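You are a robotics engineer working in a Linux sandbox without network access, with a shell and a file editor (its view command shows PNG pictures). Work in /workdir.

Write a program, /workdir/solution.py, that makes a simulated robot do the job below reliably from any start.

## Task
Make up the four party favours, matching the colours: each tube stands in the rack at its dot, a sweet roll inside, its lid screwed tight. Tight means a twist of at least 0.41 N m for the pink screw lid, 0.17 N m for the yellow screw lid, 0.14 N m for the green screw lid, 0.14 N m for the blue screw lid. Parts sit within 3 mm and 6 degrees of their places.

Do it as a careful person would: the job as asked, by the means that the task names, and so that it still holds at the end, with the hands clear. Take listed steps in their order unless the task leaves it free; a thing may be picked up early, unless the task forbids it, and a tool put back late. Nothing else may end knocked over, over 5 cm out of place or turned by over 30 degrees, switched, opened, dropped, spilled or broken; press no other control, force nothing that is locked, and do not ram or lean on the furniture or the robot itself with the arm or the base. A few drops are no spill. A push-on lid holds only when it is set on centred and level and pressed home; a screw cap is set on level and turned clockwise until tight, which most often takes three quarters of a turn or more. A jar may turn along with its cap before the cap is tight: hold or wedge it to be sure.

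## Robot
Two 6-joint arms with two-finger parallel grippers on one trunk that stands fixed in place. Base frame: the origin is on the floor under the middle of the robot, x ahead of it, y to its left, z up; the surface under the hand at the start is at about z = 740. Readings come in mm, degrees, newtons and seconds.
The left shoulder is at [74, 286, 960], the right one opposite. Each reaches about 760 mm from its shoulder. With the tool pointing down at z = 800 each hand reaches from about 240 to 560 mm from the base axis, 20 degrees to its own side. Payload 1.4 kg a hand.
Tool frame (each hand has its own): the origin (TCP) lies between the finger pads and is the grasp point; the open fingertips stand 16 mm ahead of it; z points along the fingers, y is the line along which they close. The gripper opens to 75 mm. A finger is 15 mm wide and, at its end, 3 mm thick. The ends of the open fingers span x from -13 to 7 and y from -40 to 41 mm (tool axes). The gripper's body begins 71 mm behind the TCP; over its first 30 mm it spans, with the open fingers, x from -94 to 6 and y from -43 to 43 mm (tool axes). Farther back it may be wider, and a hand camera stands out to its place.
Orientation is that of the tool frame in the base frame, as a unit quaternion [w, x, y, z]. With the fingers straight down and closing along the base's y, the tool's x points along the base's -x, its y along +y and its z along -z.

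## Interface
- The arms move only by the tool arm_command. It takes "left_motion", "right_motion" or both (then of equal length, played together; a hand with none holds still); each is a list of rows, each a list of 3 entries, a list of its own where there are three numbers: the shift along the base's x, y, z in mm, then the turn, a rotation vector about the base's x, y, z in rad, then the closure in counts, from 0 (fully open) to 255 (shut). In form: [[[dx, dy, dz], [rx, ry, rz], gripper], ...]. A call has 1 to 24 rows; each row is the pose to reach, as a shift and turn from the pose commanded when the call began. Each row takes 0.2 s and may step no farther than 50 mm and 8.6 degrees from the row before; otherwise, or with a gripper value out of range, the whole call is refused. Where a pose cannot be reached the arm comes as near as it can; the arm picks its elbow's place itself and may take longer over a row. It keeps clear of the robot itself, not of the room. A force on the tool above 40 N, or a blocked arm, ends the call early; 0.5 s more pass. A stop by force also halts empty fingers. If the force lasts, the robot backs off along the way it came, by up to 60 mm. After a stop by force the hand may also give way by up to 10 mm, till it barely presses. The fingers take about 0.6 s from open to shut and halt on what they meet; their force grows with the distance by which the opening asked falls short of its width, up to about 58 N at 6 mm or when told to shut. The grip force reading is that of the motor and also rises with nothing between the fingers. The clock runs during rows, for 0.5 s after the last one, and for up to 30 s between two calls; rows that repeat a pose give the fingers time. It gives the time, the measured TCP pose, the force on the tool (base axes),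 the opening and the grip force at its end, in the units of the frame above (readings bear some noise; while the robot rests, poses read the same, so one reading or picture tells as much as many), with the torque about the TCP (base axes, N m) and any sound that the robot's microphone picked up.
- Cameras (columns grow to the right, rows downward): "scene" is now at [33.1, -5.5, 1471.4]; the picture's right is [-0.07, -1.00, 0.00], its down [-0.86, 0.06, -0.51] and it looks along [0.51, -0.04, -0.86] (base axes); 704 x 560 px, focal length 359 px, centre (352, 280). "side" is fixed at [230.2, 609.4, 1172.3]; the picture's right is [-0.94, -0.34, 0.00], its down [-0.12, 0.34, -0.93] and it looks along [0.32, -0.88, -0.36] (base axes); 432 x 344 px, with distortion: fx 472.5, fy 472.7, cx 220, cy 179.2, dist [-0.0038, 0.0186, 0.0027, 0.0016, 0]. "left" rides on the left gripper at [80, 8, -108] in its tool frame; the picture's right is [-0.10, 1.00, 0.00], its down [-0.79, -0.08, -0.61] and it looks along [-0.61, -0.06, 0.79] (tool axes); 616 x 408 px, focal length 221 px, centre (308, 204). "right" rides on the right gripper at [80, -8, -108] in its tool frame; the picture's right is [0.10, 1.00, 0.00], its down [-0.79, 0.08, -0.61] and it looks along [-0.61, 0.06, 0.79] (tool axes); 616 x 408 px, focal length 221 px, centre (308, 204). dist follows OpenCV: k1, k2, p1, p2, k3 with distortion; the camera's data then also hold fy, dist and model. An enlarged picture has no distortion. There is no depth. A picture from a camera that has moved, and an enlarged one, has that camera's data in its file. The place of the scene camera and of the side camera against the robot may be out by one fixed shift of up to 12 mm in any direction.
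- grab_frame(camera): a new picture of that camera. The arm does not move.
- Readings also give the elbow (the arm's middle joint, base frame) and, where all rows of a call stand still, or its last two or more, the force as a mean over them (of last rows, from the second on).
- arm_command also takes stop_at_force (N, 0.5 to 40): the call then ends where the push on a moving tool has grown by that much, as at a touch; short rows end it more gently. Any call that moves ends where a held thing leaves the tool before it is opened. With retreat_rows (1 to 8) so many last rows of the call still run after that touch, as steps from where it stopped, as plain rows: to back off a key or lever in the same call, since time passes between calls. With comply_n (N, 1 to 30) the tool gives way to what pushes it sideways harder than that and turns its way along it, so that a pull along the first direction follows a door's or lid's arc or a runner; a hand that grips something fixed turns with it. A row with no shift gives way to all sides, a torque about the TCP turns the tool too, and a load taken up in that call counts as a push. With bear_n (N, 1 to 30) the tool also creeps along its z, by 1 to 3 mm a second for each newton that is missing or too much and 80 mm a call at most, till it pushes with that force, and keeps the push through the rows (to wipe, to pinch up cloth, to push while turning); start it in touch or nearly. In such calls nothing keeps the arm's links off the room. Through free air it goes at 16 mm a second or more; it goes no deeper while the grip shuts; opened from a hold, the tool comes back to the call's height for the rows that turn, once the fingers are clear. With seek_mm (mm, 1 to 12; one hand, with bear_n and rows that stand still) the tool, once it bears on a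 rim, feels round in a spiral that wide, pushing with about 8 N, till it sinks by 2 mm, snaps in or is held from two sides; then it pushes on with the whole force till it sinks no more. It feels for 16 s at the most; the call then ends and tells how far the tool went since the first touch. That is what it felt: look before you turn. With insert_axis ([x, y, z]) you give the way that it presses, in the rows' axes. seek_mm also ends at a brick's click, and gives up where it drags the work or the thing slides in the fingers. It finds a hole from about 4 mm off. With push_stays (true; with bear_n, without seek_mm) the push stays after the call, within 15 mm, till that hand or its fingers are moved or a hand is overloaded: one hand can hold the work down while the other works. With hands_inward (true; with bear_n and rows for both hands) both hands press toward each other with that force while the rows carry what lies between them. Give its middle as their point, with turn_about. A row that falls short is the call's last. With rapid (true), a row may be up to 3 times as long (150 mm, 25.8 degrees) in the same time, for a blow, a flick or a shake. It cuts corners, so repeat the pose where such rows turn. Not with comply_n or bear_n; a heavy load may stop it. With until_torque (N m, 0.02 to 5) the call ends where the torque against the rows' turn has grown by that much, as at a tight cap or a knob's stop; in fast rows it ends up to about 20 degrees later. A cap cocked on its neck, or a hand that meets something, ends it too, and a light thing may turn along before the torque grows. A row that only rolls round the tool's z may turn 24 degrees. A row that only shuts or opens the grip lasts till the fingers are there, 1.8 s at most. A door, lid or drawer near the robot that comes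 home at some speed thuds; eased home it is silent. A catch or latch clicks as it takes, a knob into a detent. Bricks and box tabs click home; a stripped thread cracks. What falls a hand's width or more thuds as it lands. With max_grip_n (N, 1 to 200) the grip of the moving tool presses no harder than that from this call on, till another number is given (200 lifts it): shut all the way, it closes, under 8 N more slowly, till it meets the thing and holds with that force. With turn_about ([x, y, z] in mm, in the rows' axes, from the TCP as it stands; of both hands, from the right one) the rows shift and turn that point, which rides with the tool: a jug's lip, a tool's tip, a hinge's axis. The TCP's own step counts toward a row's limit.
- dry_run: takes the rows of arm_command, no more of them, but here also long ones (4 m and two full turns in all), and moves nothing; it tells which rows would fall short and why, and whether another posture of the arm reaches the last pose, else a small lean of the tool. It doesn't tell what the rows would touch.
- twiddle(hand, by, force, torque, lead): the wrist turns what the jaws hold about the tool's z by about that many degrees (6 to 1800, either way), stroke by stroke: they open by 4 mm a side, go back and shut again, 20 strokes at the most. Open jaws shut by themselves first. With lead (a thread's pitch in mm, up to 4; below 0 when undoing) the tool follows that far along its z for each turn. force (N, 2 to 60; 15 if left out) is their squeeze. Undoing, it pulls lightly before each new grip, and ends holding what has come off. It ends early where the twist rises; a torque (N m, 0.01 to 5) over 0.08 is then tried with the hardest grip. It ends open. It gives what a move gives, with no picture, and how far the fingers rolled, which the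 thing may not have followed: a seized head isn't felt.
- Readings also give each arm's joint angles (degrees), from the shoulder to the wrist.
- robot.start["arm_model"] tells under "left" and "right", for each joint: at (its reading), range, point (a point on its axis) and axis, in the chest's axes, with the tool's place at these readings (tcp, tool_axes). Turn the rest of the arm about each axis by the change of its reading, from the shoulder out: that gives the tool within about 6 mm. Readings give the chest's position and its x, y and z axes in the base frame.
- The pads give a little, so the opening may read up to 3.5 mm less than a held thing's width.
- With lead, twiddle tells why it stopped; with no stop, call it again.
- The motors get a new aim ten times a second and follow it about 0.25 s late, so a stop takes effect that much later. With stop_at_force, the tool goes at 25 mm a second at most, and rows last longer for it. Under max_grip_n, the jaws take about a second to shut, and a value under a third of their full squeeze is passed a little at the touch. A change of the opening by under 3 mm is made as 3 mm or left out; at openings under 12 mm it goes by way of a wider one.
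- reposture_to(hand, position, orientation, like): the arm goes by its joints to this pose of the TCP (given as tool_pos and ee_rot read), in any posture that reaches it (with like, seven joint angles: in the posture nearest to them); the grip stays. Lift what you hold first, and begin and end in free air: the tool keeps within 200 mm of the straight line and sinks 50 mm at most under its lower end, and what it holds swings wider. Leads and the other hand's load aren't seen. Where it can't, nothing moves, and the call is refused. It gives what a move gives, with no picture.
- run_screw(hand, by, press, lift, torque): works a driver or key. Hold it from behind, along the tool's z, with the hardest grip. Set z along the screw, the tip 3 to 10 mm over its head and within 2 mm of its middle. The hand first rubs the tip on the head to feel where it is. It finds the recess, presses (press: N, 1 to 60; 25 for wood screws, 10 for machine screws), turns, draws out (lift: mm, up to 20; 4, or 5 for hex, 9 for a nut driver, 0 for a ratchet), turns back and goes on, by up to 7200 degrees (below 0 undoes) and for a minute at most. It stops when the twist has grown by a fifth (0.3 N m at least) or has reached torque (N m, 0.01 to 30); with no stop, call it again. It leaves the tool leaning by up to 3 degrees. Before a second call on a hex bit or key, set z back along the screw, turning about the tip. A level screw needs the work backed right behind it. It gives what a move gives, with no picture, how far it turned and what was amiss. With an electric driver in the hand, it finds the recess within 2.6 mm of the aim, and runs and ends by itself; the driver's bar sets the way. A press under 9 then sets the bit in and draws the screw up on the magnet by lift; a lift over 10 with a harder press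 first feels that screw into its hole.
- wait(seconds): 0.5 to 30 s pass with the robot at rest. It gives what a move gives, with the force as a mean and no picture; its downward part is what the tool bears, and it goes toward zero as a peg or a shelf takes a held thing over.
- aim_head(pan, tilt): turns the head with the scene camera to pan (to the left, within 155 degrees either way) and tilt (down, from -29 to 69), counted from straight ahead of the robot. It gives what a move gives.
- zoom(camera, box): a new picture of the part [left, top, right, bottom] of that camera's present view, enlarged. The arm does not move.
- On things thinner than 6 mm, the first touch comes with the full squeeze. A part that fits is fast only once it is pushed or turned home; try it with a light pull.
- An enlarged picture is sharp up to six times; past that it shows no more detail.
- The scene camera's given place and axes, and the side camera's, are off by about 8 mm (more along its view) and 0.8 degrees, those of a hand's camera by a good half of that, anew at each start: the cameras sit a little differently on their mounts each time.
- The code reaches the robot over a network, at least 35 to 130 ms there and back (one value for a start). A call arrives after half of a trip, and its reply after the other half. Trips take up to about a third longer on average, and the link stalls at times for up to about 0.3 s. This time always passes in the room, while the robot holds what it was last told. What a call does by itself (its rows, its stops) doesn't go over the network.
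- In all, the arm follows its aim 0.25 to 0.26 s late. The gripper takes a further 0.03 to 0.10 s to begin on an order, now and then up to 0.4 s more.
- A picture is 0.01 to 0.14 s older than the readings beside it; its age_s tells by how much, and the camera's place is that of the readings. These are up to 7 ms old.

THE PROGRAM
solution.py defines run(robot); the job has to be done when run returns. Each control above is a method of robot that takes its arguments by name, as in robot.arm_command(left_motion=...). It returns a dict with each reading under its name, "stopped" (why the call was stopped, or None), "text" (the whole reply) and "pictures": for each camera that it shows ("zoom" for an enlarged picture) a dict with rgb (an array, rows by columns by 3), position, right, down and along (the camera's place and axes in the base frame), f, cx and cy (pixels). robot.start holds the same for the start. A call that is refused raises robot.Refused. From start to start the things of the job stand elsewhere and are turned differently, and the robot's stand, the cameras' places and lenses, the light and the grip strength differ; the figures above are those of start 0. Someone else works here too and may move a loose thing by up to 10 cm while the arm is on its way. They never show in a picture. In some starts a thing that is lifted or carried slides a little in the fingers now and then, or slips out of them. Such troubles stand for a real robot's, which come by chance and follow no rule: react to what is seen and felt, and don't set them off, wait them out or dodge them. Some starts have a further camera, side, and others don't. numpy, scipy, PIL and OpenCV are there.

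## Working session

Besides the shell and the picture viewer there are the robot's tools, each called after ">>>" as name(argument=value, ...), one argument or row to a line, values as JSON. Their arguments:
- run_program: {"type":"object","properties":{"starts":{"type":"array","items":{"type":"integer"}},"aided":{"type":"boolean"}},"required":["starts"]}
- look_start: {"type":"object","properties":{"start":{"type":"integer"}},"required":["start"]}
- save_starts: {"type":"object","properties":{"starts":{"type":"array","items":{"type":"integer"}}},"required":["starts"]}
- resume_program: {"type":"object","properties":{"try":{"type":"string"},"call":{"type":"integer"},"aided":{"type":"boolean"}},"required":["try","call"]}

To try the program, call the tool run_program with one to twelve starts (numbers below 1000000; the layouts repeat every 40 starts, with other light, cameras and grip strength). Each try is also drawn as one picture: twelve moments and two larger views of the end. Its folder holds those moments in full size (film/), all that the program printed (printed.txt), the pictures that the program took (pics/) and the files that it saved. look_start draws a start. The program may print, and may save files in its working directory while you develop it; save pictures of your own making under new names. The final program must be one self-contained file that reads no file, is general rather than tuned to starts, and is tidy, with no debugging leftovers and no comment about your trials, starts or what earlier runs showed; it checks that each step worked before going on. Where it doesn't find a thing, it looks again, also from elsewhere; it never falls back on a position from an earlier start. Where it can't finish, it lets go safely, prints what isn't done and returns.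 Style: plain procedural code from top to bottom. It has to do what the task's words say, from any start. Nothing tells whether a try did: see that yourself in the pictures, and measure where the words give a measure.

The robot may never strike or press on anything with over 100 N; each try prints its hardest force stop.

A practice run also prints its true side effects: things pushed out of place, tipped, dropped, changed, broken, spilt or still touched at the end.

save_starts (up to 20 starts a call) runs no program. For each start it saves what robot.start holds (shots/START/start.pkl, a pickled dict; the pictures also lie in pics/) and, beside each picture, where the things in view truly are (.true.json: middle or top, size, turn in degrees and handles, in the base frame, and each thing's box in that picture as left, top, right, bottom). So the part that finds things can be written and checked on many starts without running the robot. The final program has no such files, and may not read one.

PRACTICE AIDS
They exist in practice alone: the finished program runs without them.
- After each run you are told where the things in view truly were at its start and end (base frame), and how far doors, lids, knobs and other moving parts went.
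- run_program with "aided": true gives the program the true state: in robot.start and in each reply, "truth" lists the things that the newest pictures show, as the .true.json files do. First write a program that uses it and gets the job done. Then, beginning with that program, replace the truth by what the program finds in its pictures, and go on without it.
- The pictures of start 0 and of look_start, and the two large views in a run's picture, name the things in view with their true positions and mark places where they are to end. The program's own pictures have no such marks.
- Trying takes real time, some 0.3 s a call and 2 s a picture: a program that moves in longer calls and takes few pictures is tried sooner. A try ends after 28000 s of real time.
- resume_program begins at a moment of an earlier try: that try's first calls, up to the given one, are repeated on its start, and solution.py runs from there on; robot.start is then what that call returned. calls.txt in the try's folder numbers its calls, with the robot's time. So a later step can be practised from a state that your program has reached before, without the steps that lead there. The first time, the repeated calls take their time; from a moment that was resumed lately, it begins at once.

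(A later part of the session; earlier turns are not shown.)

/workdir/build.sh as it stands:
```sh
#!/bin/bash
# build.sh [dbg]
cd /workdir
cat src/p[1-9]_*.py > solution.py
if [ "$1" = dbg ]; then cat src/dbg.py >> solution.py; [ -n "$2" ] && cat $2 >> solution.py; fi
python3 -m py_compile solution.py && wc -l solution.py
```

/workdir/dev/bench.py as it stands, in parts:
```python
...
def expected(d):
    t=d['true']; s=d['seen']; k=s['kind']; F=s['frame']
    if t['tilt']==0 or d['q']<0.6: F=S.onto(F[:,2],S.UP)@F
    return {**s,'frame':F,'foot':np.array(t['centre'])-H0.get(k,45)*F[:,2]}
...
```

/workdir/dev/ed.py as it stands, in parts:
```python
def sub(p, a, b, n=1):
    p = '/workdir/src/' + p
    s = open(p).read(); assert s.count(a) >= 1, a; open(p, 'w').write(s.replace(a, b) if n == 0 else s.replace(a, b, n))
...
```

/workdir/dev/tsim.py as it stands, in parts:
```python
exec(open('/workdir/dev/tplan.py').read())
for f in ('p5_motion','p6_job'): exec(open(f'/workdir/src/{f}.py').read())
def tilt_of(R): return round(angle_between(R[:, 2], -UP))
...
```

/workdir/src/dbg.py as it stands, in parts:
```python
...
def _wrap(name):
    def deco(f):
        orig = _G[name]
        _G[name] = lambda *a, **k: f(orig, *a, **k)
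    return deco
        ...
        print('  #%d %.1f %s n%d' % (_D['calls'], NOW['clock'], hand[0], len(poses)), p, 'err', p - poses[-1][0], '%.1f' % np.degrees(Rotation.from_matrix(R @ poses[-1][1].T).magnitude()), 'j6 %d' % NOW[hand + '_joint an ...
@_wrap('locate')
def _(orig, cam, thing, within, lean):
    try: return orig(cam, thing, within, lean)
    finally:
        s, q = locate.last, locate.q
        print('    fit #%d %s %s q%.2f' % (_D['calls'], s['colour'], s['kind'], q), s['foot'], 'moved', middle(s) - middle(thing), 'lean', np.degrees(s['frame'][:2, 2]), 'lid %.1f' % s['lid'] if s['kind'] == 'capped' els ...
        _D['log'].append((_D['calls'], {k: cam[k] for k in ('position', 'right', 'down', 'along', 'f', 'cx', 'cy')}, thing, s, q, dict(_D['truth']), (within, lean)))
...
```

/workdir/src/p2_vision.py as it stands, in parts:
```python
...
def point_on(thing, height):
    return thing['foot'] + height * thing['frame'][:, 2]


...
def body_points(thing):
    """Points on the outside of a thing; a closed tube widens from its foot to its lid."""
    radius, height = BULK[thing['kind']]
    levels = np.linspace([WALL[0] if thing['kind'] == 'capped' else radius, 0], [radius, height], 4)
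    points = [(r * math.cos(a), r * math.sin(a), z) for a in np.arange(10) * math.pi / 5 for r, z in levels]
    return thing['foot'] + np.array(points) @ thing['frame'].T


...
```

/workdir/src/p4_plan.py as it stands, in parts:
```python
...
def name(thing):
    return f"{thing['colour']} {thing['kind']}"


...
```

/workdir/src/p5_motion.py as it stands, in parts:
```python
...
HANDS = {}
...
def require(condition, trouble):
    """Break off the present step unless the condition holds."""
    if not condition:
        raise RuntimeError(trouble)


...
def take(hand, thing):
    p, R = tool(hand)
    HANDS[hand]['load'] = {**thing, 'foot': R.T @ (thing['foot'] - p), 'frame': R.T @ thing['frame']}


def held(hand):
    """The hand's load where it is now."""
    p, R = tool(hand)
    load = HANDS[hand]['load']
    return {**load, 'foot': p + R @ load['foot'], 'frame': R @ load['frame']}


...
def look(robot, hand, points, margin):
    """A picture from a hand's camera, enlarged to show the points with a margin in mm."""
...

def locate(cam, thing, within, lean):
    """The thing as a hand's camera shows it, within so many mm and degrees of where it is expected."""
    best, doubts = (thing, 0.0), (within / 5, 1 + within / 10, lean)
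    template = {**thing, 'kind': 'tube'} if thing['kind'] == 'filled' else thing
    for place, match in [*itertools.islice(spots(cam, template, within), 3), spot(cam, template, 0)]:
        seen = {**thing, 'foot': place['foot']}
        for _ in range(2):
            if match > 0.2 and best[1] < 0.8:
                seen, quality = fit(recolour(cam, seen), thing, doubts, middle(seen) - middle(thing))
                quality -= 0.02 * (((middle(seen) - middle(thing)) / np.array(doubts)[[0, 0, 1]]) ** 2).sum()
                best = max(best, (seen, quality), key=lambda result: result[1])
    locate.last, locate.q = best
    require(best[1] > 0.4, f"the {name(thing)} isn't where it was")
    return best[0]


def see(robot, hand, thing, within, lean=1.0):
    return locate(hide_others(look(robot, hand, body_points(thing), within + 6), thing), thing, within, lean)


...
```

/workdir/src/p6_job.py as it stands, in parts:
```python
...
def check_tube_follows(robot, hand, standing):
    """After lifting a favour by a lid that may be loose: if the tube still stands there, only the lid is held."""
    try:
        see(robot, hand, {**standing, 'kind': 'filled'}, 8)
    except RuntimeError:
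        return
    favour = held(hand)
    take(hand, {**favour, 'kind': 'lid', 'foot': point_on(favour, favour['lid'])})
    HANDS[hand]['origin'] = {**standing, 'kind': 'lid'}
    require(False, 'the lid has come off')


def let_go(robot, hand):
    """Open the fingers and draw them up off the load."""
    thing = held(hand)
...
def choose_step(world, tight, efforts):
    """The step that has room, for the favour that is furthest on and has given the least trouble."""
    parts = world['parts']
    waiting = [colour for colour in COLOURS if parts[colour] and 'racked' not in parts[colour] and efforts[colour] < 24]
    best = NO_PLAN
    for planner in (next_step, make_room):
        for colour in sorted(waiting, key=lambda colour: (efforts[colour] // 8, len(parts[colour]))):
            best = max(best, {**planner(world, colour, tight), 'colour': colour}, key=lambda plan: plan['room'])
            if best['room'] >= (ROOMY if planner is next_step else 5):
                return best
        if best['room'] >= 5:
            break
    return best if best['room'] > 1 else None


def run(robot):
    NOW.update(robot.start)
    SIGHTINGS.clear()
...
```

```bash
cd /workdir; for d in runs/02[256]*; do echo "$d $(grep -c . $d/log.txt) $(grep '^TROUBLE' $d/log.txt | grep -v "isn't where it was" | cut -c9- | tr '\n' ';' | cut -c1-220)"; done
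```

```text
runs/022_start41 1568 
runs/022_start48 1341 
runs/022_start49 1337 
runs/022_start50 1165 #325 it slipped out of the fingers;
runs/022_start51 1689 #531 the load catches on the rack;
runs/022_start52 1217 
runs/022_start53 1990 
runs/022_start54 72 #24 the rack isn't to be seen;#38 the rack isn't to be seen;#52 the rack isn't to be seen;#66 the rack isn't to be seen;#80 the rack isn't to be seen;#94 the rack isn't to be seen;#108 the rack isn't to be seen;#122 the 
runs/025_start50 1217 #566 the load won't line up with the rack;
runs/025_start53 1455 
runs/025_start54 1287 
runs/025_start55 1266 
runs/025_start56 1164 #48 it slipped out of the fingers;
runs/025_start57 1336 #448 it slipped out of the fingers;
runs/025_start58 1202 
runs/025_start59 1309 #633 it slipped out of the fingers;
runs/025_start60 1371 
runs/025_start61 1524 #1018 the load won't line up with the rack;
runs/025_start67 1286 
runs/025_start79 1412 
runs/026_start62 1193 
runs/026_start63 1254 
runs/026_start64 1191 
runs/026_start65 1430 
runs/026_start66 1012 #460 the grip has the wrong width;#475 the grip has the wrong width;#522 the grip has the wrong width;#547 the grip has the wrong width;#583 the grip has the wrong width;#619 the grip has the wrong width;
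runs/026_start68 1146 
runs/026_start69 1149 
runs/026_start70 1060 
runs/026_start71 1287 
runs/026_start72 1188 
runs/026_start73 1176 
runs/026_start74 1129 
```

```bash
cd /workdir; for d in runs/02[256]*; do grep -n -A40 'slipped' $d/log.txt | grep -E 'slipped|^SURVEY|true' | head -8 | cut -c1-230 | sed "s|^|${d#runs/} |" | grep -E 'slipped|true' | grep -E 'slipped|t[0-9]{2,}'; done; cat dev/lg.py; cat dev/show.py
```

```text
022_start50 448:TROUBLE #325 it slipped out of the fingers
022_start50 450:it slipped out of the fingers; looking again
022_start50 453-   true pink lid [281, -39, 760] y5 t88 | roll [284, -6, 756] y-3 t87 | tube [285, 0, 759] y-36 t88
022_start50 454-   true yellow lid [383, -73, 749] y-95 t0 | roll [374, -281, 778] y-138 t0 | tube [284, 132, 757] y-91 t91
022_start50 455-   true green lid [265, -220, 749] y-53 t0 | roll [403, -233, 778] y-86 t0 | tube [488, 173, 785] y170 t0
022_start50 456-   true blue lid [280, -121, 749] y-51 t0 | roll [259, -312, 778] y145 t0 | tube [518, 29, 757] y-105 t91
022_start50 488-   true pink lid [382, 26, 824] y164 t0 | roll [384, 26, 782] y123 t1 | tube [382, 26, 785] y1 t0
025_start56 67:TROUBLE #48 it slipped out of the fingers
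025_start56 69:it slipped out of the fingers; looking again
025_start56 72-   true pink lid [534, -213, 749] y-107 t0 | roll [416, -301, 778] y38 t0 | tube [382, 78, 785] y104 t0
025_start56 73-   true yellow lid [472, -122, 749] y61 t0 | roll [337, -298, 778] y95 t0 | tube [580, 24, 785] y-112 t0
025_start56 74-   true green lid [342, -224, 749] y170 t0 | roll [415, -233, 778] y-36 t0 | tube [357, -58, 785] y165 t0
025_start56 75-   true blue lid [397, -135, 749] y116 t0 | roll [464, -283, 778] y-7 t0 | tube [464, 35, 785] y63 t0
025_start57 702:TROUBLE #448 it slipped out of the fingers
025_start57 704:it slipped out of the fingers; looking again
025_start57 709-   true pink lid [463, -50, 749] y-89 t0 | roll [514, -171, 778] y-80 t0 | tube [421, 150, 785] y-80 t0
025_start57 710-   true yellow lid [621, 36, 832] y-16 t0 | roll [621, 35, 790] y-121 t0 | tube [621, 36, 793] y-178 t0
025_start57 711-   true green lid [388, -86, 749] y48 t0 | roll [493, -109, 778] y85 t0 | tube [390, 219, 785] y-15 t0
025_start57 712-   true blue lid [643, -93, 832] y60 t0 | roll [644, -92, 790] y-108 t0 | tube [643, -93, 793] y160 t0
025_start59 961:TROUBLE #633 it slipped out of the fingers
025_start59 963:it slipped out of the fingers; looking again
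025_start59 968-   true pink lid [411, 130, 749] y-72 t0 | roll [373, -6, 778] y-22 t0 | tube [358, 234, 785] y-154 t0
025_start59 969-   true yellow lid [533, -21, 832] y40 t0 | roll [535, -22, 790] y-68 t0 | tube [533, -21, 793] y164 t0
025_start59 970-   true green lid [523, 45, 832] y98 t0 | roll [524, 46, 790] y157 t0 | tube [523, 45, 793] y-61 t0
025_start59 971-   true blue lid [515, 109, 832] y29 t0 | roll [512, 108, 790] y47 t0 | tube [515, 109, 793] y-117 t0
# lg.py run from to  : compact log between calls
import sys,glob,re
run=glob.glob('/workdir/runs/'+sys.argv[1]+'*')[0]; a,b=int(sys.argv[2]),int(sys.argv[3]); skip=sys.argv[4] if len(sys.argv)>4 else None
n=0; prev=None
for l in open(run+'/log.txt'):
    m=re.search(r'#(\d+)',l)
    if m: n=int(m.group(1))
    if a<=n<=b and not (skip and re.search(skip,l)):
        l=re.sub(r'\s+',' ',l.strip()).replace('[ ','[').replace(' ]',']').replace("'",'')
        print(l[:230])
# show.py run cols scale call...   -> dev/m.png with fitted edges
import sys, glob, pickle, re, cv2, numpy as np
sys.path.insert(0, '/workdir')
import importlib.util
def load_sol():
    src = ''.join(open(f).read() for f in sorted(glob.glob('/workdir/src/p[1-9]_*.py')))
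    import types
    m = types.ModuleType('sol'); exec(compile(src, 'sol', 'exec'), m.__dict__); return m
S = load_sol()
def zoom_files(run):
    files = sorted(glob.glob(run + '/pics/*_zoom.png'), key=lambda f: int(f.split('/')[-1].split('_')[0]))
    calls = [int(l.split()[0].strip(':.')) for l in open(run + '/calls.txt') if re.search(r'\bzoom\b', l)]
    return dict(zip(calls, files))
def picture(run, call):
    return cv2.imread(zoom_files(run)[call])[:, :, ::-1].copy()
if __name__ == '__main__':
    run = glob.glob('/workdir/runs/' + sys.argv[1] + '*')[0]
    cols, sc = int(sys.argv[2]), float(sys.argv[3])
    log = pickle.load(open(run + '/fits.pkl', 'rb'))[0]
    ims = []
    for c in sys.argv[4:]:
        plain = c.endswith('p'); c = int(c.rstrip('p'))
        im = picture(run, c)[:, :, ::-1].copy()
        k = sc * 616 / im.shape[1]
        im = cv2.resize(im, None, fx=k, fy=k, interpolation=cv2.INTER_AREA)
        last = {}
        for call, cam, exp, seen, q, truth, *_ in log:
            if call == c and not plain: last[seen['kind']] = (cam, seen, q)
        for cam, seen, q in last.values():
            for u in S.project(cam, S.thing_edges(cam['position'], seen, True)[0]):
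                cv2.circle(im, tuple(int(v) for v in np.clip((u + .5) * k, -9999, 9999)), 1, (0, 0, 255), -1)
        cv2.putText(im, str(c), (5, 18), 0, 0.6, (0, 255, 255), 2)
        canvas = np.zeros((int(sc * 410), int(sc * 617), 3), np.uint8); h = min(canvas.shape[0], im.shape[0]); canvas[:h, :im.shape[1]] = im[:h]
        ims.append(canvas)
    while len(ims) % cols: ims.append(ims[0] * 0)
    cv2.imwrite('/workdir/dev/m.png', np.vstack([np.hstack(ims[i:i + cols]) for i in range(0, len(ims), cols)]))
```

```bash
cd /workdir/dev; cat > /tmp/e.py <<'EOF'
from ed import *
sub('p5_motion', '''def locate(cam, thing, within, lean):
    """The thing as a hand's camera shows it, within so many mm and degrees of where it is expected."""
''', '''def best_fit(cam, thing, within, lean):
    """The thing as a hand's camera shows it, within so many mm and degrees of where it is expected, and how plainly."""
''')
sub('p5_motion', '''    locate.last, locate.q = best
    require(best[1] > 0.4, f"the {name(thing)} isn't where it was")
    return best[0]
''', '''    return best


def locate(cam, thing, within, lean):
    seen, quality = best_fit(cam, thing, within, lean)
    require(quality > 0.4, f"the {name(thing)} isn't where it was")
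    return seen
''')
sub('p6_job', '''    try:
        see(robot, hand, {**standing, 'kind': 'filled'}, 8)
    except RuntimeError:
        return
    favour = held(hand)
    take(hand, {**favour, 'kind': 'lid', 'foot': point_on(favour, favour['lid'])})
    HANDS[hand]['origin'] = {**standing, 'kind': 'lid'}
    require(False, 'the lid has come off')
''', '''    favour = held(hand)
    cam = look(robot, hand, np.vstack([body_points(standing), body_points(favour)]), 14)
    stayed, followed = (best_fit(cam, {**tube, 'kind': 'filled'}, 8, 1)[1] for tube in (standing, favour))
    if stayed > max(followed, 0.4):
        take(hand, {**favour, 'kind': 'lid', 'foot': point_on(favour, favour['lid'])})
        HANDS[hand]['origin'] = {**standing, 'kind': 'lid'}
        require(False, 'the lid has come off')
''')
sub('dbg', '''@_wrap('locate')
def _(orig, cam, thing, within, lean):
    try: return orig(cam, thing, within, lean)
    finally:
        s, q = locate.last, locate.q
''', '''@_wrap('best_fit')
def _(orig, cam, thing, within, lean):
    s, q = orig(cam, thing, within, lean)
    try: return s, q
    finally:
''')
EOF
cat ed.py; PYTHONPATH=. python3 /tmp/e.py; grep -l 'locate\.\(last\|q\)' *.py; python3 lg.py 026_start65 885 912
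```

```text
def sub(p, a, b, n=1):
    p = '/workdir/src/' + p
    s = open(p).read(); assert s.count(a) >= 1, a; open(p, 'w').write(s.replace(a, b) if n == 0 else s.replace(a, b, n))
def block(p, start, end, new):
    p = '/workdir/src/' + p
    s = open(p).read(); a = s.index(start); b = s.index(end, a + 1) if end else len(s)
    open(p, 'w').write(s[:a] + new + s[b:])
bench.py
t12.py
fit #885 blue capped q1.11 [616. 42.5 775.8] moved [0.1 -0.1 -0.2] lean [1.3 -0.3] lid 75.2 lid [641, 64, 860] y-11 t1 | roll [642, 65, 818] y112 t1 | tube [640, 65, 821] y-73 t1
fit #885 brown rack q0.83 [611.2 -56. 739.] moved [0.3 0. 0.6] lean [0.3 -0.]
both: [-0.4 1. 2.8]
> line_up
#886 1384.0 l n6 [614.7 47. 869.4] err [-0.3 1.4 -0.] 0.3 j6 -18 F [0.9 -0.2 0.] Tz -0.02 -0.02 gap 40.0 34.9
fit #887 blue capped q1.12 [617. 44.1 777.4] moved [0.1 -0. -0.] lean [0.6 -0.4] lid 75.1 lid [641, 66, 862] y-11 t1 | roll [642, 67, 819] y112 t1 | tube [641, 66, 822] y-73 t1
fit #887 brown rack q0.79 [611.2 -56.1 739.7] moved [0. -0.1 0.6] lean [0.3 0.1]
both: [1.3 -0.4 4.]
#888 1386.5 l n6 [614.3 45.9 870.1] err [-0.1 -0.5 0.3] 0.1 j6 -18 F [-0.1 -0.2 0.6] Tz -0.01 0.0 gap 40.0 34.5
fit #889 blue capped q1.09 [617.2 42.2 778.2] moved [0. 0.1 0.] lean [0.3 0.2] lid 75.2 lid [641, 65, 862] y-11 t0 | roll [642, 66, 820] y113 t0 | tube [641, 65, 823] y-73 t0
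fit #889 brown rack q0.79 [611.2 -56.1 739.7] moved [0. -0. -0.] lean [0.3 0.1]
both: [-0.6 -0.9 4.7]
> sink
#890 1389.5 l n8 [614.1 46. 860.6] err [-0.1 0.1 6.2] 0.3 j6 -18 F [1.5 1. 7.8] Tz 0.03 0.0 gap 40.0 34.4
fit #891 blue capped q1.12 [616.4 42.7 768.8] moved [-0.4 0.2 0.1] lean [0.5 -0.1] lid 75.0 lid [641, 65, 854] y-11 t0 | roll [642, 66, 812] y113 t1 | tube [641, 65, 815] y-73 t1
fit #891 brown rack q0.44 [611. -55.6 738.1] moved [-0.2 0.4 -1.5] lean [0.3 -0.1]
both: [-0.5 -0.9 -3.5]
sunk 11 CAUGHT
#892 1391.6 l n4 [613.6 45.4 866.4] err [-0.5 -0.6 -7.7] 0.3 j6 -18 F [-0.6 0.3 -1.] Tz -0.02 -0.02 gap 40.0 34.6
fit #893 blue capped q1.14 [615.6 42.6 774.5] moved [0. 0. -0.1] lean [0.8 -0.4] lid 75.1 lid [640, 64, 858] y-11 t1 | roll [641, 66, 816] y113 t1 | tube [639, 65, 819] y-73 t1
fit #893 brown rack q0.64 [611.4 -56.5 739.6] moved [0.4 -0.8 1.5] lean [0.3 0.]
both: [0.1 1.9 1.]
> line_up
#894 1394.2 l n6 [614.5 47.7 870.4] err [0.4 1. 0.5] 0.1 j6 -18 F [2.6 -0.3 -1.] Tz -0.02 -0.01 gap 40.0 33.8
fit #895 blue capped q1.04 [617.2 44.1 778.5] moved [0. 0. -0.] lean [0.4 0.1] lid 75.2 lid [641, 66, 863] y-11 t0 | roll [642, 67, 820] y113 t0 | tube [641, 67, 823] y-73 t0
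fit #895 brown rack q0.82 [611.4 -56.2 739.7] moved [-0. 0.3 0.1] lean [0.3 0.1]
both: [1.4 -0.4 5.1]
#896 1396.5 l n6 [613.7 46.8 871.6] err [0.2 -0.5 1.7] 0.2 j6 -18 F [1.5 -0.1 0.5] Tz -0.02 0.0 gap 40.0 34.3
fit #897 blue capped q1.06 [616.6 43.4 779.7] moved [0. -0. -0.] lean [0.3 -0.1] lid 75.2 lid [640, 66, 864] y-11 t0 | roll [642, 67, 821] y113 t0 | tube [640, 66, 824] y-73 t0
fit #897 brown rack q0.78 [611.3 -56.1 739.4] moved [-0.1 0.1 -0.2] lean [0.3 0.]
both: [0.6 0.3 6.4]
> sink
#898 1399.4 l n8 [613.1 46.6 853.3] err [-0.5 -0.2 -0.9] 0.0 j6 -18 F [2.1 -0.3 -0.1] Tz -0.03 0.01 gap 40.0 34.0
fit #899 blue capped q0.99 [617. 41.9 761.2] moved [0.6 -0.8 -0.2] lean [-0.2 0.4] lid 75.2 lid [640, 65, 845] y-11 t0 | roll [641, 66, 803] y113 t0 | tube [639, 66, 806] y-73 t0
TROUBLE #899 the brown rack isnt where it was
fit #899 brown rack q0.32 [611.4 -56.3 739.7] moved [0.1 -0.3 0.2] lean [0.2 -0.]
sunk 11 free
> sink
#900 1402.2 l n7 [613.2 46.5 840.5] err [0.1 -0.1 1.1] 0.2 j6 -18 F [0.9 0.5 0.4] Tz -0.04 0.0 gap 40.0 34.2
fit #901 blue capped q0.94 [617.3 41.5 748.4] moved [0.1 -0.2 -0.] lean [-0.2 0.6] lid 75.3 lid [640, 65, 833] y-11 t0 | roll [641, 66, 791] y113 t0 | tube [640, 66, 794] y-73 t0
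TROUBLE #901 the brown rack isnt where it was
fit #901 brown rack q0.37 [611.4 -56.2 739.6] moved [0.1 -0.1 0.2] lean [0.3 0.]
sunk 26.0 free
> let_go
#902 1404.2 l n2 [613. 46.1 839.8] err [-0.2 -0.4 -0.7] 0.2 j6 -18 F [2.5 -0.2 0.3] Tz 0.0 0.03 gap 55.1 0.0
#903 1405.8 l n5 [614.7 46.5 883.9] err [1.7 0.4 -1.5] 0.2 j6 -18 F [-0.2 0.5 -0.2] Tz -0.02 -0.02 gap 55.1 0.0
#904 1407.4 l n5 [615.3 45.5 925.3] err [0.6 -1. 1.4] 0.2 j6 -18 F [-1.7 0.1 -0.7] Tz 0.02 0.0 gap 55.1 0.1
#905 1412.6 l n23 [246.8 415. 1019.4] err [0.3 -0.2 0.7] 0.4 j6 -32 F [1.5 -0.4 1.3] Tz 0.04 0.0 gap 55.1 0.1
#906 1413.6 l n2 [226. 414.2 1022.9] err [-0.4 0.8 -0.1] 0.3 j6 -32 F [1.8 1.3 0.9] Tz 0.02 0.01 gap 55.1 0.0
SURVEY #908 rack [608.3 -53.3] p:rac[604 -152]1.00 y:rac[606 -86]1.00 g:rac[609 -20]1.00 b:rac[612 45]1.00
All four favours are tight and stand in the rack.Traceback (most recent call last):
  File "/tmp/e.py", line 2, in <module>
    sub('p5_motion', '''def locate(cam, thing, within, lean):
    ~~~^^^^^^^^^^^^^^^^^^^^^^^^^^^^^^^^^^^^^^^^^^^^^^^^^^^^^^
        """The thing as a hand's camera shows it, within so many mm and degrees of where it is expected."""
        ^^^^^^^^^^^^^^^^^^^^^^^^^^^^^^^^^^^^^^^^^^^^^^^^^^^^^^^^^^^^^^^^^^^^^^^^^^^^^^^^^^^^^^^^^^^^^^^^^^^
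    ''', '''def best_fit(cam, thing, within, lean):
    ^^^^^^^^^^^^^^^^^^^^^^^^^^^^^^^^^^^^^^^^^^^^^^^
        """The thing as a hand's camera shows it, within so many mm and degrees of where it is expected, and how plainly."""
        ^^^^^^^^^^^^^^^^^^^^^^^^^^^^^^^^^^^^^^^^^^^^^^^^^^^^^^^^^^^^^^^^^^^^^^^^^^^^^^^^^^^^^^^^^^^^^^^^^^^^^^^^^^^^^^^^^^^^
    ''')
    ^^^^
  File "/workdir/dev/ed.py", line 3, in sub
    s = open(p).read(); assert s.count(a) >= 1, a; open(p, 'w').write(s.replace(a, b) if n == 0 else s.replace(a, b, n))
        ~~~~^^^
FileNotFoundError: [Errno 2] No such file or directory: '/workdir/src/p5_motion'
```

```bash
cd /workdir/dev; sed -i "s/sub('p5_motion'/sub('p5_motion.py'/; s/sub('p6_job'/sub('p6_job.py'/; s/sub('dbg'/sub('dbg.py'/" /tmp/e.py; PYTHONPATH=. python3 /tmp/e.py; cd ..; ./build.sh dbg; grep -n 'locate\.\(last\|q\)' dev/bench.py dev/t12.py; grep -c 'locate\.' solution.py; du -sh runs
```

```text
1672 solution.py
dev/bench.py:38:        out[k]=dict(load=load,seen=seen,q=S.locate.q,last=S.locate.last,oldq=d['q'],err=None if seen is None else S.point_on(seen,H0.get(k,45))-d['true']['centre'],true=d['true'],tr=tr)
dev/t12.py:18:    seen,q=S.fit(S.recolour(cam,S.locate.last),rack,(2.4,2.2,.8),S.middle(S.locate.last)-S.middle(rack))
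dev/t12.py:19:    px,found,iv,w=S.DBG[-1]; print(a,'q %.2f %.2f'%(S.locate.q,q),found.sum(),iv.sum(),rgb.shape,'px/mm %.2f'%S.pixels_per_mm(cam,S.hole(rack,load['colour'])))
0
3.5G	runs
```

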